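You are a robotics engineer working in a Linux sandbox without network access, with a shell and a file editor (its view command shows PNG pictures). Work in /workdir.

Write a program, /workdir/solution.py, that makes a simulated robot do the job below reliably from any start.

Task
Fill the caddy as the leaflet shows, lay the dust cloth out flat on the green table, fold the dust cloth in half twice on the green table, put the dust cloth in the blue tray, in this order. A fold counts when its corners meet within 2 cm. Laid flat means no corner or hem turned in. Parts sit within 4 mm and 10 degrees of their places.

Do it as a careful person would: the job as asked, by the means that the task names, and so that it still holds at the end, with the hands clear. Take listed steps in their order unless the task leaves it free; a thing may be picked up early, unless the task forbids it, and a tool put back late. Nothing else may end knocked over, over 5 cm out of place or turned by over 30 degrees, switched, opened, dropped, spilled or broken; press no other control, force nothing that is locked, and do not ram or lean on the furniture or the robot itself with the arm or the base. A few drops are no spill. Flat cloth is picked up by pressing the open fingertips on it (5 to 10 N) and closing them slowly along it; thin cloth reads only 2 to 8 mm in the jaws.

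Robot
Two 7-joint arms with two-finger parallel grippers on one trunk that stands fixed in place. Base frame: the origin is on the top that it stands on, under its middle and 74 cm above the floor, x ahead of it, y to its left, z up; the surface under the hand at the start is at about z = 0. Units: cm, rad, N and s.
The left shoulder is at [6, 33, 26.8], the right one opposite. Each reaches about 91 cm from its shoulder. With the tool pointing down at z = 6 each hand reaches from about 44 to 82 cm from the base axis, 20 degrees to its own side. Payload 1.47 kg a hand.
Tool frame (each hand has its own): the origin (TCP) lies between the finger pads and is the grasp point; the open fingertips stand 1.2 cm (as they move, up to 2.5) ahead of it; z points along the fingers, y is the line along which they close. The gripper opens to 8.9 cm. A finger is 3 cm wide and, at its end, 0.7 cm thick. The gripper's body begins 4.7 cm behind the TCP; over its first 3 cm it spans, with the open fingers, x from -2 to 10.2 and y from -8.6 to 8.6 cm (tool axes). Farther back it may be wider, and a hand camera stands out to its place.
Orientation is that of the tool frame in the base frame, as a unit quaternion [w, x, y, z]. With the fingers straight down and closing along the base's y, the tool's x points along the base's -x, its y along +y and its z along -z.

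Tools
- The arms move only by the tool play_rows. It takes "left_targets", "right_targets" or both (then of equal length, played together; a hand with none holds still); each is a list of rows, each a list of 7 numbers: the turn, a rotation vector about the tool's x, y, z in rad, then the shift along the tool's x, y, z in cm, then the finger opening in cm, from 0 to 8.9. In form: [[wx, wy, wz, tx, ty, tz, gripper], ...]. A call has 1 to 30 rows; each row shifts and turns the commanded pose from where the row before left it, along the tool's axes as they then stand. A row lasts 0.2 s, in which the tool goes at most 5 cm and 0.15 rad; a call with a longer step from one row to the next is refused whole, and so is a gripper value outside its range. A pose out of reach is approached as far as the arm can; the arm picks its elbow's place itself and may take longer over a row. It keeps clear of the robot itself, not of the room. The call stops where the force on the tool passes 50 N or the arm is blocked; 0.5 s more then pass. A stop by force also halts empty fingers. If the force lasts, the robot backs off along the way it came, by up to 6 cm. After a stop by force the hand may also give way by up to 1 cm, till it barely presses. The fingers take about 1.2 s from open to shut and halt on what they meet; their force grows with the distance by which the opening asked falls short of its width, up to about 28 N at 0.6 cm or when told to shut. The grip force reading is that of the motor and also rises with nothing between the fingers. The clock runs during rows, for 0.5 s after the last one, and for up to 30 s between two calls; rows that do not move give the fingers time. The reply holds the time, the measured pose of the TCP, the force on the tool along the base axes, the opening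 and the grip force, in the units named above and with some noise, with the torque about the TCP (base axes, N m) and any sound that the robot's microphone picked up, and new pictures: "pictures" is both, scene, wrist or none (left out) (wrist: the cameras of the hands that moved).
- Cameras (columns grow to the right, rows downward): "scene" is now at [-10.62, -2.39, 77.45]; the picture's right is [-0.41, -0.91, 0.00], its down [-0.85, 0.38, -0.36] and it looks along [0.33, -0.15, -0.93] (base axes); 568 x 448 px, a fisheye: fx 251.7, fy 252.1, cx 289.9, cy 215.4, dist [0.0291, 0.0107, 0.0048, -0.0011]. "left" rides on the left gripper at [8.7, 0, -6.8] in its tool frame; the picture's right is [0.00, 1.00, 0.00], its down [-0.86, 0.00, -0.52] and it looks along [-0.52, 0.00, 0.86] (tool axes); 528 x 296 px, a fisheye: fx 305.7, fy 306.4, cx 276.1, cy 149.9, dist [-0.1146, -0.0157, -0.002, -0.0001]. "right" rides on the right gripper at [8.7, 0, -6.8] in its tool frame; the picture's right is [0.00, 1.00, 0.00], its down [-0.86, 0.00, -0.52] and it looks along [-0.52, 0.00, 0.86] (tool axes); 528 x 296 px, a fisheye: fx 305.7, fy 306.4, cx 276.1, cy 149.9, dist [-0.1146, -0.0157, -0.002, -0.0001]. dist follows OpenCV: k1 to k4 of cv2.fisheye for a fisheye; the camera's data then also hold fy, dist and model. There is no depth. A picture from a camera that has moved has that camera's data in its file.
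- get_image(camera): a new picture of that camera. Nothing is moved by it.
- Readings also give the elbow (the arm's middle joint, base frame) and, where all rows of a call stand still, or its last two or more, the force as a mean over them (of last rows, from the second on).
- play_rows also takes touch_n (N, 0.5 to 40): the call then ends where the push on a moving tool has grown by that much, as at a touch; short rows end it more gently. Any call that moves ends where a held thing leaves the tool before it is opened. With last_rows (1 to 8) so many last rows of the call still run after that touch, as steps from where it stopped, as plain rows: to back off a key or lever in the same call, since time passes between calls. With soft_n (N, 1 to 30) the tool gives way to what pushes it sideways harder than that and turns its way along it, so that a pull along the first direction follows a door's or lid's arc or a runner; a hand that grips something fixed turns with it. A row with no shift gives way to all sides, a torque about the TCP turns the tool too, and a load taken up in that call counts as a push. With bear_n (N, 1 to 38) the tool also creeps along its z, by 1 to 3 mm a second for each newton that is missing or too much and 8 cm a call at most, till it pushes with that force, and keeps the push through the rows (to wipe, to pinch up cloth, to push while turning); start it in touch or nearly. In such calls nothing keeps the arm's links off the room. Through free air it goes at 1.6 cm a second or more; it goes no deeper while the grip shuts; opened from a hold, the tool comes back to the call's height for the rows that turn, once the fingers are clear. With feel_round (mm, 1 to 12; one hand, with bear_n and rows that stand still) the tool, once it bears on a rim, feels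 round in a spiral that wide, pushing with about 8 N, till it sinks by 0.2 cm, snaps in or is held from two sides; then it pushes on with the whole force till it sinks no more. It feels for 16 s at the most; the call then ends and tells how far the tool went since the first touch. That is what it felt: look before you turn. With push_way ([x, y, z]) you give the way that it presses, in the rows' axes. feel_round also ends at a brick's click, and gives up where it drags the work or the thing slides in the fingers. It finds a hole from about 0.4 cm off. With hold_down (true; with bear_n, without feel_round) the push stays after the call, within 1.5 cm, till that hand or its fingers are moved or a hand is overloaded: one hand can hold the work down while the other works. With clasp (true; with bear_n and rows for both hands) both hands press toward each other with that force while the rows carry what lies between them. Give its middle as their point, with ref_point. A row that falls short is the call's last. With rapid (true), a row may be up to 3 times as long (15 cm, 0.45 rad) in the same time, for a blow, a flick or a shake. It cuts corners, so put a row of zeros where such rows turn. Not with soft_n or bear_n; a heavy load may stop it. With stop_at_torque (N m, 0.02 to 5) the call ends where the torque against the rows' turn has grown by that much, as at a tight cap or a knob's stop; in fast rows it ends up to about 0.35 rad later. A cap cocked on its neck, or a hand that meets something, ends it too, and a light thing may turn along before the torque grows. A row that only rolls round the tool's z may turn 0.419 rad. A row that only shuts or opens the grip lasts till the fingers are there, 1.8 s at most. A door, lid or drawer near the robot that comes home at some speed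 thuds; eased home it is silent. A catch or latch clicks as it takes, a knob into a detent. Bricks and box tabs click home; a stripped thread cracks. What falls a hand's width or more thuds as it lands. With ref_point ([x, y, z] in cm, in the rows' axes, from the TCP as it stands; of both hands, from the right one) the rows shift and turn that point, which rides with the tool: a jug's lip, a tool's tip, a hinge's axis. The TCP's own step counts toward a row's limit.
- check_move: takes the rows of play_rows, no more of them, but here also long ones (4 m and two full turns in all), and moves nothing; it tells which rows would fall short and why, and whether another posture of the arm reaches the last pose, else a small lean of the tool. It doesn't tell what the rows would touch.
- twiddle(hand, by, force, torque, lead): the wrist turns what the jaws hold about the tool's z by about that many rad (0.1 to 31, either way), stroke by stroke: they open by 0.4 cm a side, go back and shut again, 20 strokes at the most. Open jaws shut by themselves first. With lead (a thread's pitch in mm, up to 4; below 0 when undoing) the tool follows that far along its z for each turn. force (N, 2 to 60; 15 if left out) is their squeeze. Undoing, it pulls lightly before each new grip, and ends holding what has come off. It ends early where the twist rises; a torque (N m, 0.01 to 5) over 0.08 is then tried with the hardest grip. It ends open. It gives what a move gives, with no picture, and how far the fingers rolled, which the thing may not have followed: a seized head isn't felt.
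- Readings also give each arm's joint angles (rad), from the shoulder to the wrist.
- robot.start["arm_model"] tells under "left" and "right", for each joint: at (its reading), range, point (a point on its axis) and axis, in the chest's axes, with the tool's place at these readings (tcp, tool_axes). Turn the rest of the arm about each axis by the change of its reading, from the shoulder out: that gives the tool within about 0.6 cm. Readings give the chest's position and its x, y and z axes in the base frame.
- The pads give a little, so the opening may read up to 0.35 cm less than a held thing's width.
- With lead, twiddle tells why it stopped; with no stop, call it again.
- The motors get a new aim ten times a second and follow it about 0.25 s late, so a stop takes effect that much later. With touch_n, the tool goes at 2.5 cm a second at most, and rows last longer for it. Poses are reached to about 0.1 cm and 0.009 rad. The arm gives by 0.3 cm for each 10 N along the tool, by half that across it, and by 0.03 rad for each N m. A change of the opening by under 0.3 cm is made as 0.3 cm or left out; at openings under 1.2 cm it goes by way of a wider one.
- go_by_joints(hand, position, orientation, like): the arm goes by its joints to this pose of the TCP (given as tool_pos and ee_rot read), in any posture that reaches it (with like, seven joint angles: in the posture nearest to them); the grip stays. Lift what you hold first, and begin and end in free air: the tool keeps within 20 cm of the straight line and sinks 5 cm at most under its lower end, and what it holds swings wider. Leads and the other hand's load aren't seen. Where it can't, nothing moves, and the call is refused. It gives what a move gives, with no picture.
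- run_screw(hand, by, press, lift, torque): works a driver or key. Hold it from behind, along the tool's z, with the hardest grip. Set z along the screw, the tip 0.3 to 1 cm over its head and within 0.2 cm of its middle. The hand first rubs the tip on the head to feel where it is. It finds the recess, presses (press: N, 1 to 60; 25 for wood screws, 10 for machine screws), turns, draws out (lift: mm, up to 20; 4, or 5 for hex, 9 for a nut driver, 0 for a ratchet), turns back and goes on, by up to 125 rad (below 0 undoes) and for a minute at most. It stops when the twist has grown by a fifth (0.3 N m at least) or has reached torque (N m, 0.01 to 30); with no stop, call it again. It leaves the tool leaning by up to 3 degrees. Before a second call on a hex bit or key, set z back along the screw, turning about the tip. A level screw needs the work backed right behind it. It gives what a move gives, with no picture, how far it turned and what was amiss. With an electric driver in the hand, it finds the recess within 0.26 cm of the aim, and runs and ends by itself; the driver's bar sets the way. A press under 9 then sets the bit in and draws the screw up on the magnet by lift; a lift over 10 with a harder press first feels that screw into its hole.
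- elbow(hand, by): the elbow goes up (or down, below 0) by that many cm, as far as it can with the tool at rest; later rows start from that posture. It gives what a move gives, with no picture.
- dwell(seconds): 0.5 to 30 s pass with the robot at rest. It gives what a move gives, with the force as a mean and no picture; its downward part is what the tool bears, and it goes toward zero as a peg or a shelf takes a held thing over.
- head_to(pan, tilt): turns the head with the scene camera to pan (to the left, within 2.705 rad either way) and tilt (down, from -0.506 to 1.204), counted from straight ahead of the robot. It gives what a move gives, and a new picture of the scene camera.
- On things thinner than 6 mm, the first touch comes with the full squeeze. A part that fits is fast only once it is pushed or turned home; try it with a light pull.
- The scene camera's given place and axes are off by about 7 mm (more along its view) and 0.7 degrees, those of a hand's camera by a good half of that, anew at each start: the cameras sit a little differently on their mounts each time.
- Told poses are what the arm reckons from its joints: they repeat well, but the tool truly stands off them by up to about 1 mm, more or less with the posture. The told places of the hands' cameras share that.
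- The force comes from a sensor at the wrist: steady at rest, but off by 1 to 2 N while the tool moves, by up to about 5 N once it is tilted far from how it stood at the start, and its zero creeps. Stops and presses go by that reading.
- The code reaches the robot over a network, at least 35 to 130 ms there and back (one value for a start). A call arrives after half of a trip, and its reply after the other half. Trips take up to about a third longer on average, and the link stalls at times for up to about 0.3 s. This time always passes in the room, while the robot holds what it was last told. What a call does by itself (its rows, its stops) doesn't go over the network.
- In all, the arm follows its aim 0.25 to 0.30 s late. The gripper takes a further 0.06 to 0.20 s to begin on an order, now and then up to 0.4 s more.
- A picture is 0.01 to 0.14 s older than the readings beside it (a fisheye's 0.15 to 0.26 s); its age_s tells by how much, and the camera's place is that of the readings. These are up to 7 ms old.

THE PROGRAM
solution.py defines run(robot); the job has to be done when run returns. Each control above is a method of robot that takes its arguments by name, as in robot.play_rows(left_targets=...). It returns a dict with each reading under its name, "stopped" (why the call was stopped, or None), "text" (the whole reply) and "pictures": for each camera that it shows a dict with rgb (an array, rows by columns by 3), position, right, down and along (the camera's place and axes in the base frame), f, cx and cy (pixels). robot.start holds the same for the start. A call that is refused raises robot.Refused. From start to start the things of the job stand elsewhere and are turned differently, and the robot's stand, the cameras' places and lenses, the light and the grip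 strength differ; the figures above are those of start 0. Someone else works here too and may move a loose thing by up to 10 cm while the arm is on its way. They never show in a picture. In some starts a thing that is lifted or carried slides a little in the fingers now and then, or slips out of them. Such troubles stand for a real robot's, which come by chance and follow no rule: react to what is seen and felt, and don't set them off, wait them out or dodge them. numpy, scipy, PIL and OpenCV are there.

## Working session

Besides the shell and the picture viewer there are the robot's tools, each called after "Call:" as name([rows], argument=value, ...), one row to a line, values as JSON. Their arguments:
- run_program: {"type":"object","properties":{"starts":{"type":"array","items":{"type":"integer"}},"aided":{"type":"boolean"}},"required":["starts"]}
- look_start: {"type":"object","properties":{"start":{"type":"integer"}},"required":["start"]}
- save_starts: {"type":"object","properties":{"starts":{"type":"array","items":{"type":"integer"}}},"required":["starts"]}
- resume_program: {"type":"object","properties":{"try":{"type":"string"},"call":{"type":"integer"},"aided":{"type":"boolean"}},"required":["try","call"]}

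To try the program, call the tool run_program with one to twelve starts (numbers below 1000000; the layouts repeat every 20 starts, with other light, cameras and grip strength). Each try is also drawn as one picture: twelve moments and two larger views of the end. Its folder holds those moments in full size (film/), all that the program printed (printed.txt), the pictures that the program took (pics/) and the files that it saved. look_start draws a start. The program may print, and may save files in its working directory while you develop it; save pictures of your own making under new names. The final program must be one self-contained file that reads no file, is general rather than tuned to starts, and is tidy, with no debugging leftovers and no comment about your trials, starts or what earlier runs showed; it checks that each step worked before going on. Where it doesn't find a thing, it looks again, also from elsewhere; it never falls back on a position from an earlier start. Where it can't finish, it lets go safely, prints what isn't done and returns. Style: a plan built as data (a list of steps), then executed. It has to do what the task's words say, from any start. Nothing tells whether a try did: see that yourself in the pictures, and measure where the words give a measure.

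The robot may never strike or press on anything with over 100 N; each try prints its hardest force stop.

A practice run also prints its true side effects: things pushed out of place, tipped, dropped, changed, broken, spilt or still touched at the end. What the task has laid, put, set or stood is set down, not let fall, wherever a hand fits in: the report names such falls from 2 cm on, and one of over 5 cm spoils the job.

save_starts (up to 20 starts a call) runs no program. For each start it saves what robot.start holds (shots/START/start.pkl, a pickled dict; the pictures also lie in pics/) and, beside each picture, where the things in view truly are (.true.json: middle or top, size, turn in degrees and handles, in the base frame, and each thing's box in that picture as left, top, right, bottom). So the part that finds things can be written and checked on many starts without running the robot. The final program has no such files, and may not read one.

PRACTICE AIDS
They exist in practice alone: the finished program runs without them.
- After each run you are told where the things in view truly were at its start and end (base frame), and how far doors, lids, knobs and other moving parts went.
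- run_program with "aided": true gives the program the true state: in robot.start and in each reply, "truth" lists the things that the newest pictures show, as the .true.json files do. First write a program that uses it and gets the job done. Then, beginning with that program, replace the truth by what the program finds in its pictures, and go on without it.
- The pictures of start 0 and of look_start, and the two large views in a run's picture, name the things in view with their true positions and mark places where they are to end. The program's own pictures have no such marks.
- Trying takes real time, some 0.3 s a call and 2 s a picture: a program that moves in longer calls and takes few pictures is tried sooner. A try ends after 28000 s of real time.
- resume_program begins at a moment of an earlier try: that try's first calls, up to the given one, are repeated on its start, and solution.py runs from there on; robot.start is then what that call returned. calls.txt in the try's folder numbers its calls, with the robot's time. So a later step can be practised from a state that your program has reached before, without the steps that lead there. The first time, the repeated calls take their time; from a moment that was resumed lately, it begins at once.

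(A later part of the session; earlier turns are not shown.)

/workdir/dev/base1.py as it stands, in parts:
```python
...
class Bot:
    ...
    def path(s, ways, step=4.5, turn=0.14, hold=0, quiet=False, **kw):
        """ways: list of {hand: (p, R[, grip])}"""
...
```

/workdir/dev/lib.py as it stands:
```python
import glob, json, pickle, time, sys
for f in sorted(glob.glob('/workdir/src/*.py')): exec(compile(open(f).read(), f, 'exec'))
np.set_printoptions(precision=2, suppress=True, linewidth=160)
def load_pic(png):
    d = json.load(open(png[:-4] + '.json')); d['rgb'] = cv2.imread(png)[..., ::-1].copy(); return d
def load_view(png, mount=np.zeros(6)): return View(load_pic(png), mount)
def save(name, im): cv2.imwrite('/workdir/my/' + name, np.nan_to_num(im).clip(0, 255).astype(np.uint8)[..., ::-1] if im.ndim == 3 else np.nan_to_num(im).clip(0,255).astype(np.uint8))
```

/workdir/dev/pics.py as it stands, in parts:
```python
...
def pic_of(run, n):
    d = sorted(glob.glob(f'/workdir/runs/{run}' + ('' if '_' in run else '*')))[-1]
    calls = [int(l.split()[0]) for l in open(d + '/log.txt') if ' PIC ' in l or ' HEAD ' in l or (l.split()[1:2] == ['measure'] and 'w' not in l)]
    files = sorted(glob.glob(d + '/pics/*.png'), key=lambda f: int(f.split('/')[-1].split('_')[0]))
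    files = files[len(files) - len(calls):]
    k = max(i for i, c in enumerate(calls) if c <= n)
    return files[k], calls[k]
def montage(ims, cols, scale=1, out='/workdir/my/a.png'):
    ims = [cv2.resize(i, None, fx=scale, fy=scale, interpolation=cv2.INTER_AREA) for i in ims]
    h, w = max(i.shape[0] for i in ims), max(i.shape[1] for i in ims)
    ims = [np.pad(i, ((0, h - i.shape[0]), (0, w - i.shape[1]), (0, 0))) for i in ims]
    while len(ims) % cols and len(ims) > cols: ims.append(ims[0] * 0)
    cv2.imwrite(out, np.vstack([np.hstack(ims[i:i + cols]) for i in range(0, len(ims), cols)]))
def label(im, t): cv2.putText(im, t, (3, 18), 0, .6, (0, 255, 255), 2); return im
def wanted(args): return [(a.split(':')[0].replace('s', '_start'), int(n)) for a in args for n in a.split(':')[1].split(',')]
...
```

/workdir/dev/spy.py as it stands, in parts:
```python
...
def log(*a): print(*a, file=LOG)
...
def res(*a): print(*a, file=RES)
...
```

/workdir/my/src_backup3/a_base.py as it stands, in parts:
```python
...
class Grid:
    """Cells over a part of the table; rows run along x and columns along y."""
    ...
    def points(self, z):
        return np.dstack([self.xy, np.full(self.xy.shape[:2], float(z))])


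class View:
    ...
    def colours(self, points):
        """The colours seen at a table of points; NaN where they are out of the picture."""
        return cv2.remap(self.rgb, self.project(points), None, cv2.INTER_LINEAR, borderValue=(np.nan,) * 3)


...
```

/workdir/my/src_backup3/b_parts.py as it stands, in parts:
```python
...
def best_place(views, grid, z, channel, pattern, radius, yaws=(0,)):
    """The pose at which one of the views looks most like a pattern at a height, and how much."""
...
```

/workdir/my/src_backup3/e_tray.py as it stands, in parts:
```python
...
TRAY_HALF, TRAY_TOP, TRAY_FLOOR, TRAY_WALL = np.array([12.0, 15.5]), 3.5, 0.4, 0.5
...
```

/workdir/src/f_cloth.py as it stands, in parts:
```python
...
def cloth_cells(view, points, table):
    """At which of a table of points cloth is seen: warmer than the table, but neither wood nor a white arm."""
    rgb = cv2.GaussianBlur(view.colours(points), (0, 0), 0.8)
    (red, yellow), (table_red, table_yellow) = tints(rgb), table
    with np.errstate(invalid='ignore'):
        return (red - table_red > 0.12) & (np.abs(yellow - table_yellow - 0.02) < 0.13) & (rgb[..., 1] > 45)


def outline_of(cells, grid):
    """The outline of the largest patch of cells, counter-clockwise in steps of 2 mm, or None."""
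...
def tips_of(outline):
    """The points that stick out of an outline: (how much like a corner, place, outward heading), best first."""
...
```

```bash
cd /workdir; cat > dev/res.sh <<'EOF'
#!/bin/bash
# res.sh run : short form of the notes of all starts of a run
for d in /workdir/runs/$1*; do echo "== ${d##*/}"; grep -vE "in the caddy|>> (measure|take the|lay the|make room)|find_lowest \[" $d/res.txt | sed 's/ t[0-9]* / /; s/Trouble//; s/pinch_tip/pt/; s/catch_lowest/catch/; s/true sides/T/; s/find_lowest None.*/lowest None/; s/measures/M/; s/ right/ R/; s/ left/ L/; s/True/ok/; s/False/NO/' | cut -c1-170 | awk '/!!|>>| M /{if(b)print b; b=""; print; next}{b=b $0 " | "}END{if(b)print b}'; done
EOF
chmod +x dev/res.sh; dev/res.sh 053
```

```text
== 053_start21
n132 find_edges 54.0 41.9 home [26.1  8.9 76.7] | n174 pt R ok w 0.76 | n188 catch L w 0.19 | n207 catch R w 0.19 | n209 stretch ok 51.9 w [0.19, 0.19] | n218 covered NO | n223 pt R ok w 0.23 | n225 stretch ok 41.5 w [0.19, 0.23] | 
n233 M NO mid [36.5 -5.1] way 2.4 30.5 x 43.9 flaw 1.6 T [30.9, 29.0, 43.5, 45.5, 54.7, 52.6] open 0.96 top 1.7
n242 pt L ok w 0.27 | n248 pt R ok w 0.23 | n250 stretch ok 39.9 w [0.27, 0.19] | 
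n266 M ok mid [36.7 -4.6] way -0.0 31.0 x 45.1 flaw 0.6 T [31.2, 31.3, 44.9, 44.9, 55.1, 54.3] open 1.0 top 0.7
n266 >> fold the cloth in half
n269 M ok mid [36.6 -4.6] way -0.1 31.1 x 45.1 flaw 0.6 T [31.2, 31.3, 44.9, 44.9, 55.1, 54.3] open 1.0 top 0.7
n281 M ok mid [37.2 -4.5] way -0.1 31.2 x 22.2 flaw 0.4 T [31.2, 31.2, 0.5, 0.5, 31.6, 30.8] open 0.52 top 0.9
n281 >> fold the cloth in half again
n291 !! ('the fingers did not get all the layers of the cloth') @ fold_again>grip_at_edge
n295 !! ('a pose is out of reach') @ make_room>set_down>aside>go
n299 !! ('a pose is out of reach') @ make_room>set_down>aside>go
== 053_start24
n110 find_edges 53.9 41.9 home [27.  10.3 76.5] | n152 pt R ok w 0.23 | n162 lowest None | n171 lowest None | n184 catch L w 0.21 | n205 catch R w 0.21 | n207 stretch ok 51.9 w [0.21, 0.21] | n215 covered NO | n227 pt R ok w 0.23 | n229 stretch ok 38.8 w [0.21, 0.23] | 
n237 M NO mid [35.7 -6.1] way -0.6 30.2 x 43.6 flaw 2.5 T [28.1, 30.2, 45.0, 38.9, 46.8, 54.8] open 0.95 top 1.9
n244 !! ('stopped in row 3 (left hand): the force on the tool passed its limit at 50 N (the readings are from after the stop); the commanded pose is now the measured one'
n278 pt R ok w 0.23 | n292 catch L w 0.21 | n312 catch R w 0.16 | n314 stretch ok 52.2 w [0.21, 0.16] | n323 covered NO | n328 pt R ok w 0.23 | n330 stretch ok 40.1 w [0.21, 0.23] | 
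n338 M NO mid [34.9 -5.1] way 3.4 28.7 x 43.6 flaw 2.8 T [30.0, 23.4, 45.3, 44.1, 52.1, 51.8] open 0.89 top 3.5
n347 pt L ok w 0.21 | n353 pt R ok w 0.23 | n355 stretch NO 40.9 w [0.0, 0.23] | 
n355 !! ('the hands do not hold a long edge of the cloth') @ lay_flat>lay_outward
n382 pt R ok w 0.88 | n396 catch L w 0.21 | n415 catch R w 0.31 | n417 stretch ok 51.8 w [0.21, 0.31] | n440 catch R w 0.23 | n442 stretch ok 52.0 w [0.21, 0.23] | n467 catch R w 0.23 | n469 stretch ok 52.1 w [0.21, 0.23] | n493 catch R w 0.23 | n495 stretch ok 51.7 w [0.21, 0.23] | n518 catch R w 0.21 | n520 stretch ok 51.7 w [0.21, 0.21] | n544 catch R w 0.23 | n546 stretch ok 52.0 w [0.21, 0.23] | 
n554 !! ('the hands did not get to the ends of a long edge') @ lay_flat>take_long_edge
== 053_start25
n109 find_edges 54.0 51.8 home [32.2 22.9 75.7] | n146 pt R ok w 0.35 | n160 catch L w 0.19 | n181 catch R w 0.19 | n183 stretch ok 51.8 w [0.19, 0.19] | n192 covered NO | n197 pt R ok w 0.26 | n199 stretch NO 42.0 w [0.19, 0.0] | n218 catch R w 0.19 | n220 stretch ok 51.8 w [0.19, 0.19] | n228 covered NO | n240 pt R ok w 0.26 | n242 stretch ok 38.9 w [0.19, 0.26] | 
n250 M ok mid [36.  -1.4] way -2.0 30.7 x 43.8 flaw 0.9 T [30.4, 31.3, 45.4, 43.3, 53.4, 54.7] open 0.98 top 0.9
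n250 >> fold the cloth in half
n253 M ok mid [36.  -1.4] way -2.1 30.8 x 43.9 flaw 1.0 T [30.4, 31.3, 45.4, 43.3, 53.4, 54.7] open 0.98 top 0.9
n264 M ok mid [37.3 -4.3] way -0.2 30.9 x 21.9 flaw 0.3 T [30.9, 31.5, 0.2, 0.7, 31.0, 31.4] open 0.52 top 0.8
n264 >> fold the cloth in half again
n273 grip_at_edge [0.32, 0.32] | n276 near_end [33.9 -0.4] 0.5 | 
n284 M ok mid [41.6 -0.4] way 0.3 14.9 x 21.8 flaw 0.5 T [0.5, 0.9, 0.4, 0.8, 0.6, 0.5] open 0.26 top 1.9
n284 >> put the cloth in the tray
n322 grip_at_edge [1.28, 1.47] | 
n329 M NO mid [34.2 27.3] way 0.6 23.2 x 15.9 flaw 1.9 T [2.6, 0.5, 16.2, 14.4, 14.2, 16.4] open 0.28 top 4.0
n329 !! ('the edges of the cloth do not meet') @ stow>inspect
n390 pt R ok w 0.29 | n404 catch L w 0.32 | n424 catch R w 0.19 | n426 stretch ok 52.0 w [0.32, 0.19] | n435 covered ok | n454 catch R w 0.19 | n456 stretch ok 51.9 w [0.32, 0.19] | n464 covered ok | n483 catch L w 0.19 | n485 stretch ok 52.0 w [0.16, 0.16] | n494 covered NO | n499 pt R ok w 0.26 | n501 stretch ok 40.6 w [0.16, 0.26] | 
n509 M NO mid [34.7 -0.9] way 5.9 29.9 x 43.4 flaw 1.7 T [29.4, 30.5, 45.4, 41.0, 53.6, 51.4] open 0.94 top 2.4
n518 pt L ok w 0.32 | n521 pt R NO w 5.63 | n524 pt R NO w 5.63 | 
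n524 !! ('a far corner of the cloth could not be pinched') @ lay_flat>lay_outward
n553 pt R ok w 0.29 | n567 catch L w 0.19 | n587 catch R w 0.26 | n589 stretch ok 52.0 w [0.19, 0.26] | n597 covered NO | n609 pt R ok w 0.26 | n611 stretch ok 39.3 w [0.19, 0.19] | 
n619 M NO mid [34.8 -1.6] way 2.7 30.2 x 42.4 flaw 2.9 T [29.9, 29.1, 41.5, 40.5, 48.1, 52.8] open 0.9 top 2.3
n628 pt L ok w 0.32 | n631 pt R NO w 5.57 | n634 pt R NO w 5.57 | 
n634 !! ('a far corner of the cloth could not be pinched') @ lay_flat>lay_outward
== 053_start26
n109 find_edges 49.1 46.8 home [26.5 14.3 95.2] | n150 pt R ok w 0.63 | 
n151 !! ('stopped in row 3 (right hand): the held thing L the tool; the commanded pose is now the measured one') @ lay_flat>take_long_edge>catch>go
n191 pt R ok w 0.27 | n227 catch L w 0.21 | n248 catch R w 0.21 | n250 stretch ok 51.4 w [0.21, 0.21] | n259 covered NO | n264 pt R ok w 0.27 | n266 stretch ok 37.0 w [0.21, 0.27] | 
n273 M NO mid [31.4 -2. ] way -3.5 30.1 x 41.9 flaw 3.0 T [30.4, 25.5, 45.0, 41.5, 52.7, 50.1] open 0.91 top 3.5
n289 pt L ok w 0.24 | n292 pt R NO w 5.55 | n295 pt R NO w 5.55 | 
n295 !! ('a far corner of the cloth could not be pinched') @ lay_flat>lay_outward
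n323 pt R ok w 0.36 | n337 catch L w 0.21 | n378 lowest None | n391 catch R w 0.15 | n393 stretch ok 51.9 w [0.21, 0.15] | n417 catch R w 0.21 | n419 stretch ok 51.8 w [0.21, 0.21] | n428 covered NO | n440 pt R ok w 0.27 | n442 stretch ok 41.2 w [0.21, 0.27] | 
n450 M NO mid [30.5 -1.4] way 2.6 28.9 x 43.6 flaw 2.3 T [23.5, 26.7, 39.7, 45.2, 49.1, 49.3] open 0.9 top 1.9
n466 pt L ok w 0.24 | n469 pt R NO w 5.55 | n472 pt R NO w 5.55 | 
n472 !! ('a far corner of the cloth could not be pinched') @ lay_flat>lay_outward
== 053_start28
n109 find_edges 54.0 51.8 home [ 33.5  25.  107.1] | n146 pt R ok w 0.28 | n160 catch L w 0.2 | n181 catch R w 0.2 | n183 stretch ok 52.0 w [0.2, 0.2] | n208 catch R w 0.2 | n210 stretch ok 51.8 w [0.2, 0.2] | n221 covered NO | n233 pt R ok w 0.24 | n235 stretch ok 38.7 w [0.2, 0.24] | 
n243 M NO mid [36.  -1.7] way -1.9 30.4 x 44.1 flaw 1.4 T [30.7, 31.1, 45.3, 43.3, 53.0, 55.0] open 0.97 top 0.6
n252 pt L ok w 0.24 | n258 pt R ok w 0.28 | n260 stretch ok 38.1 w [0.24, 0.28] | 
n276 M ok mid [36.8 -0.2] way -0.0 30.8 x 44.7 flaw 0.6 T [31.2, 31.5, 44.5, 44.6, 54.3, 54.6] open 1.0 top 0.8
n276 >> fold the cloth in half
n279 M ok mid [36.7 -0.1] way 0.1 30.8 x 44.8 flaw 0.6 T [31.2, 31.5, 44.5, 44.6, 54.3, 54.6] open 1.0 top 0.8
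n291 M ok mid [37.  -4.6] way -0.6 31.0 x 22.2 flaw 1.3 T [31.1, 31.5, 0.4, 0.5, 31.2, 31.4] open 0.52 top 0.9
n291 >> fold the cloth in half again
n301 grip_at_edge [0.32, 0.28] | n304 near_end [33.6 -1.4] 3.4 | 
n312 M ok mid [41.1 -1.2] way 1.7 14.9 x 22.0 flaw 0.5 T [0.3, 1.3, 0.5, 0.6, 0.7, 0.9] open 0.27 top 1.9
n312 >> put the cloth in the tray
n340 grip_at_edge [1.36, 1.48] | 
n347 M NO mid [34.6 28. ] way -7.7 22.6 x 16.7 flaw 3.3 T [1.0, 1.3, 16.6, 15.9, 16.3, 16.2] open 0.29 top 4.5
n347 !! ('the edges of the cloth do not meet') @ stow>inspect
n408 pt R ok w 0.32 | n431 catch L w 0.24 | n452 catch R w 0.24 | n454 stretch ok 51.9 w [0.24, 0.24] | n478 catch R w 0.16 | n480 stretch ok 52.0 w [0.24, 0.16] | n504 catch R w 0.2 | n506 stretch ok 51.7 w [0.24, 0.2] | n529 catch R w 0.2 | n531 stretch ok 50.2 w [0.24, 0.2] | n556 catch R w 0.2 | n558 stretch ok 51.0 w [0.24, 0.2] | n582 catch R w 0.2 | n584 stretch ok 51.1 w [0.24, 0.2] | 
n593 !! ('the hands did not get to the ends of a long edge') @ lay_flat>take_long_edge
n622 pt R ok w 0.76 | n636 catch L w 0.28 | n657 catch R w 0.24 | n659 stretch ok 51.8 w [0.28, 0.2] | n668 covered NO | n673 pt R ok w 0.24 | n675 stretch ok 40.3 w [0.28, 0.24] | 
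n683 M NO mid [36.  -1.1] way 2.0 27.8 x 43.5 flaw 2.8 T [30.8, 23.9, 45.4, 42.6, 52.7, 50.5] open 0.89 top 2.1
n692 pt L ok w 0.24 | n698 pt R ok w 0.24 | n700 stretch ok 38.0 w [0.24, 0.24] | 
n716 M ok mid [36.9  0.1] way 0.7 31.1 x 44.7 flaw 0.5 T [31.4, 31.3, 44.5, 44.5, 54.5, 54.3] open 1.0 top 0.8
n716 >> fold the cloth in half
n719 M ok mid [36.8  0.2] way 0.9 31.1 x 44.8 flaw 0.6 T [31.4, 31.3, 44.5, 44.5, 54.5, 54.3] open 1.0 top 0.8
n731 M ok mid [37.1 -4.8] way -0.5 31.1 x 22.2 flaw 1.1 T [31.3, 31.2, 0.6, 0.4, 31.4, 31.1] open 0.52 top 0.9
n731 >> fold the cloth in half again
n741 grip_at_edge [0.28, 0.28] | n744 near_end [33.4 -1.9] 4.1 | 
n752 M ok mid [40.7 -1.5] way 3.0 15.0 x 22.1 flaw 0.4 T [0.7, 0.9, 0.7, 0.4, 1.0, 0.5] open 0.27 top 1.9
n752 >> put the cloth in the tray
n779 grip_at_edge [0.64, 1.28] | 
n787 M ok mid [33.5 27.3] way -1.3 21.4 x 15.6 flaw 1.4 T [1.7, 0.7, 14.4, 14.3, 14.7, 13.9] open 0.27 top 4.5
n787 >> slide the tray back to its place
== 053_start36
n107 find_edges 54.1 51.7 home [25.4 12.3 79.7] | n149 pt R ok w 0.37 | n163 catch L w 0.2 | n184 catch R w 0.2 | n186 stretch ok 52.0 w [0.2, 0.2] | n195 covered NO | n200 pt R ok w 0.24 | n202 stretch ok 42.5 w [0.2, 0.2] | 
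n210 M NO mid [34.4 -1.6] way 4.2 30.4 x 44.2 flaw 1.1 T [30.6, 30.7, 45.8, 42.9, 53.3, 54.4] open 0.97 top 1.3
n226 pt L ok w 0.24 | n232 pt R ok w 0.24 | n234 stretch ok 38.8 w [0.24, 0.24] | 
n251 M ok mid [37.  0.] way -0.1 30.9 x 44.9 flaw 0.6 T [31.4, 31.4, 44.5, 45.0, 55.0, 54.3] open 1.0 top 0.8
n251 >> fold the cloth in half
n254 M ok mid [37. -0.] way -0.0 31.0 x 45.0 flaw 0.6 T [31.4, 31.4, 44.5, 45.0, 55.0, 54.3] open 1.0 top 0.8
n266 M ok mid [36.8 -4.3] way -0.3 31.3 x 22.0 flaw 1.1 T [31.3, 31.6, 0.9, 0.6, 32.1, 30.8] open 0.52 top 2.2
n266 >> fold the cloth in half again
n275 grip_at_edge [0.31, 0.27] | 
n278 !! ('the near end of the cloth is out of shape') @ fold_again>near_end
n305 pt R ok w 0.41 | n315 lowest None | n324 lowest None | n333 lowest None | n342 lowest None | n351 lowest None | n360 lowest None | 
n360 !! ('the hanging corner of the cloth could not be caught') @ lay_flat>take_long_edge>catch
n402 pt R ok w 0.31 | n425 catch L w 0.31 | n454 catch R w 0.27 | n456 stretch ok 34.7 w [0.31, 0.27] | n485 catch L w 0.37 | n487 stretch ok 36.4 w [0.37, 0.27] | n516 catch R w 0.24 | n518 stretch ok 36.7 w [0.37, 0.24] | n547 catch L w 0.27 | n549 stretch ok 35.8 w [0.27, 0.24] | n578 catch R w 0.24 | n580 stretch ok 36.1 w [0.27, 0.24] | n609 catch L w 0.27 | n611 stretch ok 36.5 w [0.31, 0.24] | 
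n615 !! ('the hands did not get to the ends of a long edge') @ lay_flat>take_long_edge
```

```bash
cd /workdir && cat > dev/lg.sh <<'EOF'
#!/bin/bash
# lg.sh run from to
awk -v a=$2 -v b=$3 '$1>=a && $1<=b' /workdir/runs/${1/s/_start}/log.txt | sed 's/lay_flat>//; s/take_long_edge>//; s/>outline>look//; s/ e\[[^]]*\]//g; s/-0\.0/0/g; s/\.0\([],]\)/\1/g; s/the force on the tool changed by as much/TOUCH/' | cut -c1-${4:-220}
EOF
chmod +x dev/lg.sh; python3 dev/pics.py 0.75 4 053s25:284,300,315,329 053s28:312,333,347,787; dev/lg.sh 053s25 284 292; dev/lg.sh 053s25 312 329
```

```text
284 fold_again>inspect>from_above PIC left [[34.2,-11,0.3],[34.1,-11.5,0.4],[34.4,-11.5,0.6],[33.7,-11.6,0.1]] 0.26 1.9
285 stow>drag_to_edge t561 l[43.1,12.5,18.6,269.6,-0.1,-0.1] F[0,0,-0.4] w8.9 r[43.1,-17.3,16.4,270.2,-0.2,-0.3] F[-0.2,-0.3,0.3] w2.5 
286 stow>drag_to_edge>drag t564 l[43,8.6,4.9,270.3,0,0] F[0.1,0,-0.2] w0.0 r[43.2,-9.4,5,269.9,0.1,0.2] F[0.1,-0.3,0.2] w0.0 
287 stow>drag_to_edge>drag t565 l[43.1,8.6,3.3,269.8,0,0] F[-0.1,0.1,-0.2] w0.0 r[43.1,-9.4,3.2,269.8,0.1,-0.2] F[-0.3,-0.2,0.3] w0.0 
288 stow>drag_to_edge>drag t566 l[43.1,8.6,2.8,269.8,0,0] F[-0.1,0,0.4] w0.0 r[43.2,-9.4,3,269.8,0.1,-0.2] F[-0.3,-0.4,1.9] w0.0 
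289 stow>drag_to_edge>drag t570 l[49.9,8.9,2.8,269.8,0,0] F[-1.7,0.1,3.9] w0.0 r[50,-8.9,2.9,269.8,0,0.2] F[-1.5,-0.4,4] w0.0 
290 stow>drag_to_edge>drag>mind_elbows t571 l[49.9,8.9,2.7,269.8,0,0] F[-1,0.1,4.5] w0.0  left hand out of reach, approached as far as the arm can: row 1
291 stow>drag_to_edge>drag t572 l[49.9,8.9,13.8,269.8,0,0] F[-0.2,0,-0.6] w0.0 r[50,-9,13.9,269.8,-0.2,0.2] F[-0.1,-0.3,0.2] w0.0 
292 stow>aside t576 r[30.1,-48.1,32,155.2,-0.2,0] F[0,-0.4,0.6] w0.0 
312 stow>slide_to_packet>slide>rise t614 l[33,14.9,12.1,179.8,0.3,-0.1] F[-0.1,0,-0.5] w3.01 
313 stow>slide_to_packet>slide>locate>rise t616 l[32.9,14.9,20,179.8,0.3,-0.1] F[0,0,-0.5] w3.01 
314 stow>slide_to_packet>slide>locate>mind_elbows t617 l[33,14.8,19.9,179.8,0.2,0] F[0,0,-0.5] w3.01  left hand out of reach, approached as far as the arm can: row 1
315 stow>slide_to_packet>slide>locate t619 l[27.9,26.5,38,179.8,22,-0.4] F[-0.1,0,-1] w3.01 
316 stow>slide_to_packet>slide>locate>look PIC left [[41.1,-10.7,0.3],[40.9,-11.2,0.4],[41.3,-11.1,0.6],[40.5,-11.3,0.1]] 0.26 1.8
317 stow>mind_elbows t620 l[28,26.5,38,179.9,21.9,-0.3] F[-0.1,0.2,-0.8] w3.01  left hand out of reach, approached as far as the arm can: row 1
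318 stow t624 l[48.1,16.1,20,270.4,0,0.2] F[0,-0.1,-0.3] w3.01 r[48,-15.9,20,270,0,0.2] F[0.1,-0.3,0.2] w0.0 
319 stow>grip_at_edge>mind_elbows t625 l[48,16.1,20,270.3,0,0.2] F[-0.2,0,-0.5] w3.01  left hand out of reach, approached as far as the arm can: row 1
320 stow>grip_at_edge t627 l[54,9,11.4,270,-30.1,-0.1] F[0.4,-0.4,0.7] w7.01 r[54,-9,11.5,269.8,-29.9,-0.4] F[0.1,0.5,-0.1] w6.94 
321 stow>grip_at_edge t633 l[52.8,9,1.1,269.7,-39.9,0.2] F[0.1,0,0.5] w7.01 r[52.8,-8.9,1,270.1,-40.1,0.1] F[0.5,1.1,-0.4] w6.94 
322 stow>grip_at_edge t636 l[54.7,8.9,2.9,270.1,-39.9,0] F[-0.1,-0.2,0.5] w1.28 r[54.7,-8.9,2.8,270.1,-40,0.1] F[0.6,0.9,0] w1.47 
323 stow t643 l[42,29,21.4,179.6,0.3,25] F[-0.4,-0.2,-1.1] w0.32 r[24,29.1,21.3,179.6,0.1,25.1] F[0.2,0.9,0.9] w1.41 
324 stow t649 l[41.8,21.4,4.7,180,-0.2,30.3] F[-0.5,0.5,1.5] w0.35 r[24,21.3,4.8,180.1,0.1,29.5] F[0.5,1,1.8] w1.41 
325 stow t654 l[41.9,17.7,16.6,179.7,0,-0.1] F[-0.1,-0.1,-0.7] w2.5 r[24,17.6,16.5,179.5,0.1,0.5] F[-0.2,-0.5,0.3] w2.5 
326 stow>inspect>aside t658 r[30.2,-47.9,32.3,155,0,-0.1] F[0,-0.4,0] w2.5 
327 stow>inspect>from_above>mind_elbows t659 r[30.3,-47.9,32.2,155.2,0,-0.2] F[-0.2,-0.3,0.3] w2.5  right hand out of reach, approached as far as the arm can: row 1
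328 stow>inspect>from_above t661 l[34.8,26.7,26,180,21,-0.1] F[0.1,-0.1,-1.2] w8.9 
329 stow>inspect>from_above PIC left [[35.2,29.1,0.5],[37.6,30.1,0.5],[21.8,33.7,0.7],[21.7,34.1,0.5]] 0.28 4.0
```

View /workdir/my/a.png

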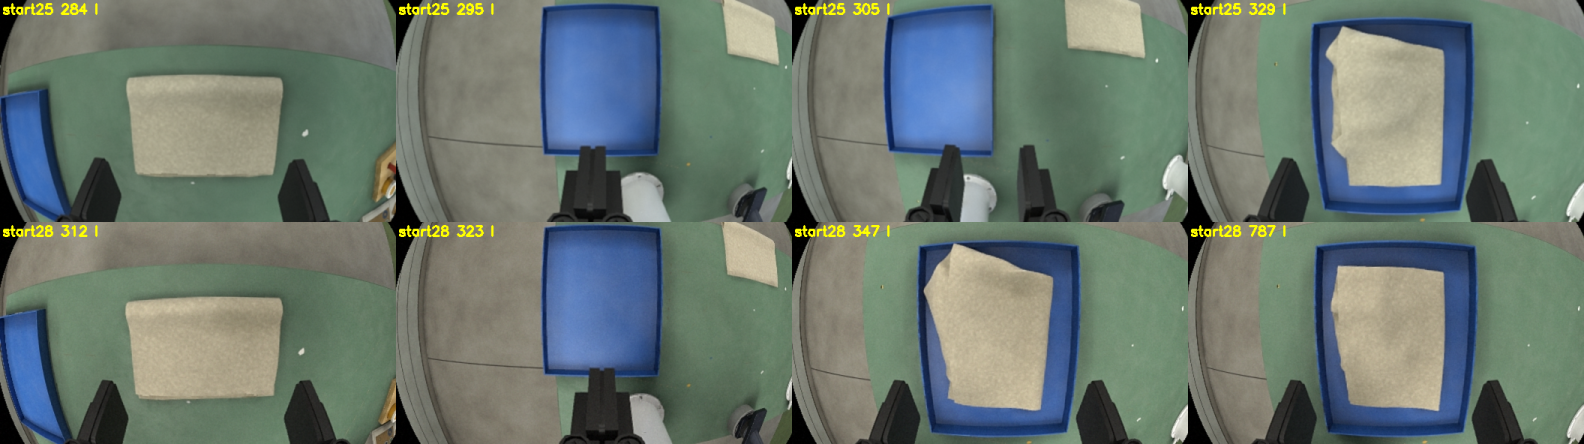

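```bash
cd /workdir && python3 dev/pics.py 0.75 4 053s21:281 053s36:266,277,278 053s25:264,275,276 053s28:303; dev/lg.sh 053s21 281 299; dev/lg.sh 053s36 266 278; ls runs/053_start21 runs/053_start21/film
```

```text
281 fold_once>inspect>from_above PIC left [[52.8,-15.6,0.4],[21.6,-15.6,0.2],[21.2,-15.4,0.1],[52.4,-15.5,0.1]] 0.52 0.9
282 fold_again>drag_to_edge>mind_elbows t530 l[37,-4,31.9,179.9,20.9,0.2] F[-0.6,0.2,0.3] w8.89  left hand out of reach, approached as far as the arm can: row 1
283 fold_again>drag_to_edge t538 l[46.8,8.4,18.6,270.3,-0.1,-0.2] F[-0.2,0,0.2] w8.89 r[46.7,-21.5,16.6,269.9,-0.2,-0.2] F[-0.2,-0.6,-0.1] w3.95 
284 fold_again>drag_to_edge>drag t540 l[46.9,4.5,5,269.8,0,0.2] F[0,-0.2,0.3] w0.0 r[46.8,-13.3,5,270.4,0.1,0.2] F[-0.4,-0.5,0] w0.0 
285 fold_again>drag_to_edge>drag t542 l[46.8,4.5,3.2,269.8,0,-0.2] F[-0.1,-0.2,0.3] w0.0 r[46.8,-13.4,3.2,269.9,0.3,0.3] F[-0.1,-0.4,0.1] w0.0 
286 fold_again>drag_to_edge>drag t543 l[46.8,4.5,2.7,269.8,0,-0.3] F[0,0,0.3] w0.0 r[46.8,-13.5,2.8,269.9,0.3,0.3] F[0.2,-0.5,0.4] w0.0 
287 fold_again>drag_to_edge>drag t546 l[49.9,8.8,2.6,270,0.2,-0.1] F[-1,-1,4.3] w0.0 r[50.1,-9,2.7,269.7,0,-0.3] F[0.2,-1.9,3.7] w0.0 
288 fold_again>drag_to_edge>drag t547 l[50,8.9,13.9,270.3,0.3,0] F[0,-0.1,0.5] w0.0 r[50,-8.9,13.8,269.8,-0.1,-0.2] F[0.2,-0.6,0.1] w0.0 
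289 fold_again>grip_at_edge t549 l[53.9,8.9,11.4,270,-30,0.2] F[-0.1,-0.2,0.3] w6.95 r[54,-8.9,11.5,270,-29.8,-0.2] F[-0.1,-0.4,0.6] w7.03 
290 fold_again>grip_at_edge t555 l[52.8,9,1,269.8,-40.3,0.1] F[0.6,-0.6,-0.1] w6.95 r[52.7,-9,1,270.2,-40.2,-0.1] F[0,-0.5,0.2] w7.03 
291 fold_again>grip_at_edge t558 l[55.7,9,2.4,269.9,-39.9,-0.1] F[0.5,-0.7,0.2] w0.23 r[55.6,-8.9,2.7,270.2,-40.4,0] F[-1.6,-0.7,6.4] w0.34 
292 make_room>set_down>fingers t559 l[55.7,8.9,2.4,269.9,-39.9,-0.1] F[0.5,-0.7,0.2] w0.23 r[55.7,-8.9,2.7,270.2,-40.4,0] F[-1.4,-0.6,7.2] w0.34 
293 make_room>set_down>let_go>fingers t561 l[55.7,9,2.4,269.9,-39.9,-0.1] F[0.6,-0.7,-0.1] w5.62 
294 make_room>set_down>let_go t562 l[55.7,8.9,14,270,-39.8,-0.1] F[0.2,-0.6,-0.7] w5.62 
295 make_room>set_down>aside t563 l[55.6,9,16.4,270,-39.8,-0.1] F[0.4,-0.8,0] w5.62  (row 1: the arm is stretched; short by 0.5 cm and 0.0 rad)
296 make_room>set_down>fingers t564 l[55.6,9,16.4,270,-39.8,-0.1] F[0.5,-0.7,-0.1] w5.62 r[55.7,-8.9,2.7,270.2,-40.4,0] F[-1.3,-0.6,7.2] w0.34 
297 make_room>set_down>let_go>fingers t565 l[55.6,9,16.4,270,-39.8,-0.1] F[0.5,-0.7,-0.1] w5.62 
298 make_room>set_down>let_go t566 l[55.6,9,16.4,270,-39.8,-0.1] F[0.5,-0.7,-0.1] w5.62 
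299 make_room>set_down>aside t567 l[55.4,9,16.9,270,-39.8,-0.2] F[0.5,-0.8,-0.3] w5.62  (row 1: the arm is stretched; short by 3.1 cm and 0.0 rad)
266 fold_once>inspect>from_above PIC left [[20.7,-14.9,0.3],[52,-15.5,0.4],[52.8,-15.4,0.1],[21.2,-15.1,0.1]] 0.52 2.2
267 fold_again>drag_to_edge t532 l[46.6,8.6,18.6,269.6,-0.1,0.2] F[0,0.2,0.6] w8.87 r[46.4,-21.5,16.5,269.8,0,-0.2] F[-0.3,0,-0.3] w4.01 
268 fold_again>drag_to_edge>drag t535 l[46.5,4.4,5,270.2,0,0.2] F[0.1,-0.2,0.5] w0.0 r[46.5,-13.2,5.1,269.8,-0.1,0.2] F[0,0.2,-0.1] w0.0 
269 fold_again>drag_to_edge>drag t536 l[46.5,4.6,3.2,270.2,-0.2,-0.3] F[0,0.4,0.5] w0.0 r[46.3,-13.4,3.1,269.8,-0.1,0.2] F[-0.7,0,-0.5] w0.0 
270 fold_again>drag_to_edge>drag t538 l[46.4,4.6,2.8,270.2,-0.1,-0.4] F[0.2,0.4,0.6] w0.0 r[46.3,-13.4,2.7,269.8,-0.1,0.2] F[-0.8,-0.2,0.7] w0.0 
271 fold_again>drag_to_edge>drag t540 l[50.2,8.9,2.7,269.8,0.2,0.2] F[-0.8,-0.6,3.9] w0.0 r[50.2,-9,2.7,270.2,0,-0.3] F[-0.7,-0.9,3.1] w0.0 
272 fold_again>drag_to_edge>drag t543 l[50.2,8.9,13.8,269.8,0.1,0.2] F[0.1,0.3,0.6] w0.0 r[50,-8.9,13.8,270.3,0.3,-0.3] F[-0.8,0.2,-0.3] w0.0 
273 fold_again>grip_at_edge t544 l[54.1,8.9,11.5,269.8,-29.9,0] F[1,1,0.8] w7.0 r[54,-8.9,11.5,269.9,-30,0.2] F[-0.6,-0.2,0.1] w7.04 
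274 fold_again>grip_at_edge t550 l[52.9,9.1,1.1,269.8,-39.8,0.1] F[1.6,0.9,0.8] w7.0 r[53,-8.9,1,270,-40.3,-0.1] F[-0.3,0,-0.2] w7.04 
275 fold_again>grip_at_edge t554 l[55.7,8.9,2.7,270.3,-40.5,-0.5] F[-0.1,1.2,6.5] w0.31 r[55.7,-8.9,2.7,270,-40.2,0.2] F[-1.7,-0.4,4.5] w0.27 
276 fold_again t557 l[51,9,13.8,270,0.1,0.2] F[0.2,0.4,0.1] w0.27 r[50.9,-9,13.8,270,0.2,-0.1] F[-0.4,0.1,-0.8] w0.27 
277 fold_again>near_end PIC left [[34.2,-11.8,0.3],[50.8,-10.9,13.6],[50.9,-10.9,14],[34.6,-11.8,0.1]] 0.3 14.0
278 fold_again>near_end PIC right [[34.2,-11.8,0.3],[50.8,-10.9,13.6],[51,-10.9,14],[34.6,-11.8,0.1]] 0.3 14.0
runs/053_start21:
calls.txt
film
film.png
log.txt
pics
printed.txt
res.txt
solution.py
state_0.pkl
state_11.pkl
state_118.pkl
state_119.pkl
state_132.pkl
state_163.pkl
state_266.pkl
state_281.pkl
state_291.pkl
state_295.pkl
state_47.pkl
state_63.pkl
state_79.pkl
state_95.pkl

runs/053_start21/film:
00_0s.png
01_35s.png
02_61s.png
03_98s.png
04_124s.png
05_178s.png
06_219s.png
07_292s.png
08_369s.png
09_426s.png
10_506s.png
11_567s.png
```

View /workdir/my/a.png

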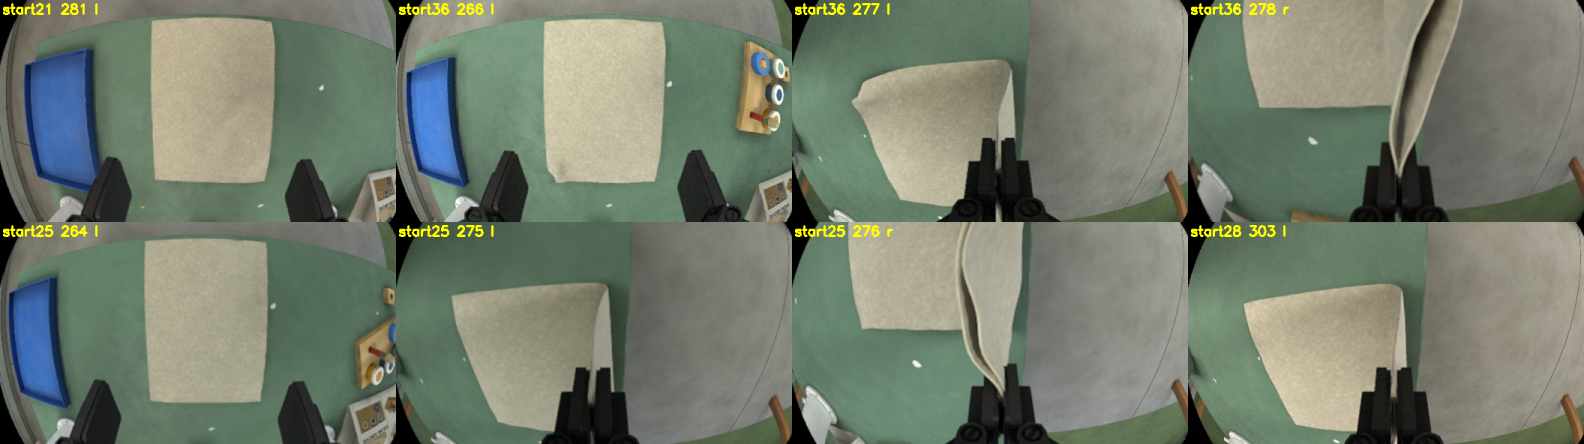

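```bash
cd /workdir && python3 dev/pics.py 0.75 4 053s25:519,521,629,631 053s26:290,292,467,469 053s24:237,240,243,338; dev/lg.sh 053s25 509 524 190; dev/lg.sh 053s24 237 246 250
```

```text
509 is_flat>from_above PIC left [[16.9,18.8,0.1],[46,23,0.1],[51.6,-22.1,0.1],[21.1,-22,0.1]] 0.94 2.4
510 lay_outward>aside t1023 l[29.9,42,29.9,194.8,-0.1,0] F[-0.1,-0.7,-0.8] w8.9 r[30,-48,32.1,154.9,-0.1,-0.1] F[-0.5,-0.4,0] w5.63 
511 lay_outward>overview PIC scene [[16.9,18.8,0.1],[46,23,0.1],[51.6,-22.1,0.1],[21.1,-22,0.1]] 0.94 2.4
512 lay_outward>overview PIC scene [[16.9,18.8,0.1],[46,23,0.1],[51.6,-22.1,0.1],[21.1,-22,0.1]] 0.94 2.4
513 lay_outward>pinch_tip>look_at_tip>mind_elbows t1025 l[29.9,42,29.9,194.8,-0.1,0] F[-0.2,-0.6,-0.8] w8.9  left hand out of reach, approached as far as the arm can: row 1
514 lay_outward>pinch_tip>look_at_tip t1028 l[41.3,20.7,13.2,135.1,0,-0.3] F[0,-0.6,-0.7] w5.6 
515 lay_outward>pinch_tip>look_at_tip PIC left [[16.9,18.8,0.1],[46,23,0.1],[51.6,-22.1,0.1],[21.1,-22,0.1]] 0.94 2.4
516 lay_outward>pinch_tip>squeeze t1030 l[44,19.9,5,144.5,-0.1,-0.1] F[-0.2,-0.6,-1] w5.6 
517 lay_outward>pinch_tip>squeeze t1031 l[43.9,19.8,3.2,144.4,0,0] F[-0.1,-0.4,-0.6] w5.6 
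518 lay_outward>pinch_tip>squeeze t1035 l[44.1,19.7,2.6,144.4,0.1,0.1] F[-0.6,-1,6] w0.32 
519 lay_outward>overview PIC scene [[17.4,21.4,0.3],[44.7,20.7,0],[52.3,-20.8,0.1],[21.5,-22.1,0.2]] 0.97 1.5
520 lay_outward>pinch_tip>look_at_tip t1038 r[49.2,-49.2,13,225.1,-0.1,0.1] F[-0.6,0.1,0.4] w5.63 
521 lay_outward>pinch_tip>look_at_tip PIC right [[17.4,21.4,0.3],[44.7,20.7,0],[52.3,-20.8,0.1],[21.5,-22.1,0.2]] 0.97 1.5
522 lay_outward>overview PIC scene [[17.4,21.4,0.3],[44.7,20.7,0],[52.3,-20.8,0.1],[21.5,-22.1,0.2]] 0.97 1.5
523 lay_outward>pinch_tip>look_at_tip t1040 r[49.1,-49.3,13,225.1,-0.1,0.1] F[-0.5,0,0.2] w5.63 
524 lay_outward>pinch_tip>look_at_tip PIC right [[17.4,21.4,0.3],[44.7,20.7,0],[52.3,-20.8,0.1],[21.5,-22.1,0.2]] 0.97 1.5
237 is_flat>from_above PIC left [[23.2,-22.7,0.1],[50.6,-28.9,0.1],[49.3,16.1,0.6],[19.1,16,0.1]] 0.95 1.9
238 lay_outward>aside t414 l[30.2,41.9,30,194.9,0.2,0.1] F[0,0,0.2] w8.89 r[30,-48,32,154.9,0.1,0.3] F[-0.2,-0.8,0.2] w5.64 
239 lay_outward>overview PIC scene [[23.2,-22.7,0.1],[50.6,-28.9,0.1],[49.3,16.1,0.6],[19.1,16,0.1]] 0.95 1.9
240 lay_outward>overview PIC scene [[23.2,-22.7,0.1],[50.6,-28.9,0.1],[49.3,16.1,0.6],[19.1,16,0.1]] 0.95 1.9
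241 lay_outward>pinch_tip>look_at_tip>mind_elbows t415 l[30.2,41.9,30,194.9,0.2,0] F[0.3,0,0.2] w8.89  left hand out of reach, approached as far as the arm can: row 1
242 lay_outward>pinch_tip>look_at_tip t419 l[48.5,12.5,12.9,135,-0.2,0.1] F[0,0.1,0.2] w5.59 
243 lay_outward>pinch_tip>look_at_tip PIC left [[23.2,-22.7,0.1],[50.6,-28.9,0.1],[49.3,16.1,0.6],[19.1,16,0.1]] 0.95 1.9
244 lay_outward>pinch_tip>squeeze t421 l[47.3,13.2,5.6,150.3,-0.5,0] F[-0.6,-0.5,2.2] w5.59  the force on the tool passed its limit at
245 make_room>set_down>fingers t422 l[47.3,13.2,5.6,150.2,-0.4,0] F[-0.3,-0.9,1.9] w5.59 r[30,-48,32,154.9,0.1,0.3] F[0,-0.5,0.5] w5.64 
246 make_room>set_down>let_go>fingers t423 l[47.3,13.2,5.6,150.2,-0.4,0] F[-0.3,-0.9,1.8] w5.59 
```

View /workdir/my/a.png

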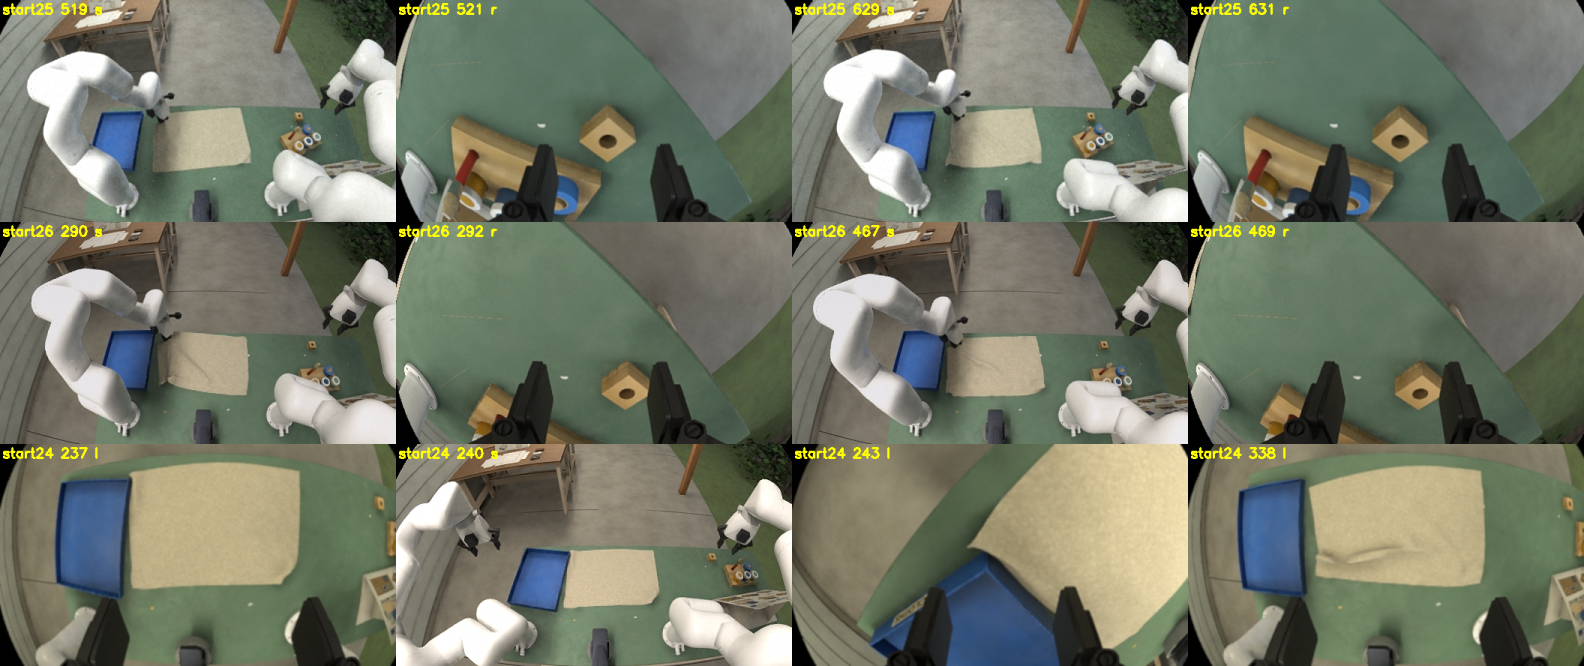

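```bash
cd /workdir && cat > my/ov.py <<'EOF'
import sys; sys.path.insert(0,'/workdir/dev'); import pics, re
exec(open('/workdir/dev/lib.py').read())
ims=[]
for run,n in pics.wanted(sys.argv[2:]):
    d='/workdir/runs/'+run
    st=sorted(glob.glob(d+'/state_*.pkl'),key=lambda f:int(f.split('_')[-1][:-4]))[-1]
    name,(a,c,t,cl)=pickle.load(open(st,'rb'))
    f,k=pics.pic_of(run,n); cam=f.split('_')[-1][:-4]; v=load_view(f,a['mount'][cam]); g=Grid(6,60,-52,48,0.25); x,y=np.moveaxis(g.xy,-1,0)
    cells=cloth_cells(v,g.points(0.3),cl['table_tints'][cam])&(x<t['far_edge']-0.6)&(y<t['left_edge']-2)
    o=outline_of(cells,g); im=np.nan_to_num(v.colours(g.points(0.3))).clip(0,255).astype(np.uint8)
    for p in o: im[tuple(((p-g.origin)/g.cell).round().astype(int))]=(255,0,0)
    _,w=best_place([v], Grid(10, 56, -25, 50, 0.5), TRAY_TOP - 1, blueness, tray_pattern, 23, range(0, 180, 3))
    print(run,k,'tray',w[[0,1,3]],'tips',[(round(q[0],1),q[1].round(1).tolist()) for q in tips_of(o)][:5])
    ims.append(pics.label(im[::-1,::-1,::-1].copy(),f'{run[-7:]} {k}'))
pics.montage(ims,int(sys.argv[1]))
EOF
grep -E "change_over>overview" runs/053_start24/log.txt runs/053_start28/log.txt runs/053_start26/log.txt | awk '{print substr($1,15),$5}'; python3 my/ov.py 4 053s25:519 053s24:144,210,239,421,446,473,550 053s28:187,458,484,535
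```

```text
24/log.txt:210 [[27.3,-11.7,0.1],[48.8,-31.9,4.4],[30.6,3.3,0.1],[48.9,24.1,6.5]]
24/log.txt:318 [[23.7,-12.5,0.1],[48.1,-32.0,0.9],[38.1,6.8,0.1],[47.2,23.0,4.1]]
24/log.txt:420 [[48.9,23.4,8.2],[32.0,3.6,0.3],[48.8,-32.6,4.3],[35.5,-16.4,0.1]]
24/log.txt:446 [[48.9,23.2,8.4],[31.9,3.3,0.2],[48.7,-33.5,5.4],[35.9,-17.1,0.1]]
24/log.txt:473 [[48.9,23.2,8.5],[32.1,3.2,0.2],[48.8,-33.3,6.2],[35.1,-16.9,0.1]]
24/log.txt:498 [[48.9,23.0,8.6],[31.9,3.4,0.3],[48.8,-33.0,6.3],[33.5,-16.3,0.1]]
24/log.txt:524 [[49.0,22.5,8.8],[31.6,3.7,0.3],[48.8,-32.6,7.2],[33.6,-16.3,0.1]]
24/log.txt:549 [[49.0,22.5,8.8],[31.8,3.2,0.2],[48.8,-33.3,6.0],[34.2,-16.9,0.1]]
28/log.txt:187 [[34.5,-9.6,0.1],[49.1,-28.2,4.8],[26.5,9.5,0.1],[48.9,28.4,4.1]]
28/log.txt:216 [[28.9,-8.1,0.1],[49.1,-28.5,5.8],[31.0,4.7,0.1],[48.9,28.5,4.5]]
28/log.txt:458 [[31.4,-7.1,0.8],[49.1,-26.9,5.2],[28.9,10.8,0.4],[49.1,28.0,7.3]]
28/log.txt:484 [[34.8,-9.2,0.8],[49.0,-27.2,5.4],[28.2,11.5,0.6],[49.1,28.1,7.2]]
28/log.txt:509 [[35.8,-9.7,0.7],[49.1,-27.6,5.2],[28.1,10.9,0.6],[49.0,27.9,6.8]]
28/log.txt:535 [[36.6,-10.9,0.3],[48.8,-27.2,3.4],[27.1,11.7,0.6],[49.0,27.1,5.1]]
28/log.txt:562 [[35.5,-10.0,0.3],[49.0,-27.5,5.0],[27.9,11.1,0.6],[49.0,27.2,5.1]]
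28/log.txt:588 [[36.3,-10.0,0.3],[49.0,-27.7,4.8],[27.8,10.8,0.6],[48.9,27.4,4.9]]
28/log.txt:663 [[27.3,-9.8,0.1],[49.1,-27.9,6.3],[33.3,7.8,0.7],[49.9,26.5,2.5]]
26/log.txt:254 [[24.9,-5.3,0.8],[44.0,-27.8,4.4],[25.1,2.8,0.1],[40.6,25.5,3.8]]
26/log.txt:396 [[27.1,17.9,0.1],[46.0,25.8,4.0],[32.1,-12.8,0.1],[38.2,-25.5,1.5]]
26/log.txt:423 [[29.9,12.0,0.3],[42.1,25.8,3.8],[19.8,-10.4,0.1],[44.1,-27.6,3.6]]
053_start25 519 tray [31.5 42.  90. ] tips [(np.float64(0.5), [19.9, -21.2]), (np.float64(0.5), [15.5, 21.7]), (np.float64(0.4), [49.9, -19.2]), (np.float64(0.3), [53.2, -39.3]), (np.float64(0.2), [48.6, 19.5])]
053_start24 142 tray [34.  31.5 87. ] tips [(np.float64(0.7), [25.1, -27.3]), (np.float64(0.7), [30.1, -22.2]), (np.float64(0.5), [32.5, -44.8]), (np.float64(0.3), [43.4, -26.3]), (np.float64(0.1), [19.6, -28.9])]
053_start24 210 tray [35. 31. 93.] tips [(np.float64(0.8), [53.1, 20.2]), (np.float64(0.8), [53.2, -30.1]), (np.float64(0.7), [28.4, -12.0]), (np.float64(0.7), [31.5, 2.9])]
053_start24 239 tray [34.5 28.5 84. ] tips [(np.float64(0.8), [51.2, 15.0]), (np.float64(0.8), [51.4, -28.9]), (np.float64(0.6), [19.7, 15.4])]
053_start24 420 tray [34. 32. 87.] tips [(np.float64(0.8), [53.2, 20.2]), (np.float64(0.6), [32.8, 3.2]), (np.float64(0.5), [36.5, -16.6]), (np.float64(-0.4), [53.1, -30.3])]
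053_start24 446 tray [34. 32. 87.] tips [(np.float64(0.8), [53.2, 20.4]), (np.float64(0.6), [32.8, 3.0]), (np.float64(0.6), [37.0, -17.2]), (np.float64(-0.6), [53.3, -29.6])]
053_start24 473 tray [34. 32. 87.] tips [(np.float64(0.8), [53.1, 20.7]), (np.float64(0.6), [36.1, -16.9]), (np.float64(0.5), [33.0, 3.0]), (np.float64(0.1), [53.1, -28.8])]
053_start24 549 tray [34. 32. 87.] tips [(np.float64(0.8), [53.2, 20.3]), (np.float64(0.5), [32.8, 2.7]), (np.float64(0.5), [35.3, -17.0]), (np.float64(0.1), [53.2, -29.5])]
053_start28 187 tray [35.5 41.5 90. ] tips [(np.float64(0.8), [35.3, -8.7]), (np.float64(0.7), [51.6, 27.4]), (np.float64(0.7), [27.3, 10.0]), (np.float64(0.6), [51.9, -25.1]), (np.float64(0.5), [53.2, 25.8])]
053_start28 458 tray [35.5 42.  90. ] tips [(np.float64(0.6), [53.2, 24.9]), (np.float64(0.5), [29.8, 11.6]), (np.float64(0.4), [32.5, -6.6]), (np.float64(0.2), [41.0, -16.2]), (np.float64(0.1), [53.0, -25.0])]
053_start28 484 tray [35.  42.5 90. ] tips [(np.float64(0.8), [53.0, 25.1]), (np.float64(0.4), [36.0, -8.5]), (np.float64(0.4), [29.3, 12.2]), (np.float64(-0.2), [53.0, -25.1])]
053_start28 535 tray [35. 42. 90.] tips [(np.float64(0.9), [53.2, 24.1]), (np.float64(0.5), [37.5, -10.1]), (np.float64(0.5), [28.1, 12.3]), (np.float64(0.1), [53.2, -23.9]), (np.float64(-0.6), [52.1, -27.1])]
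```

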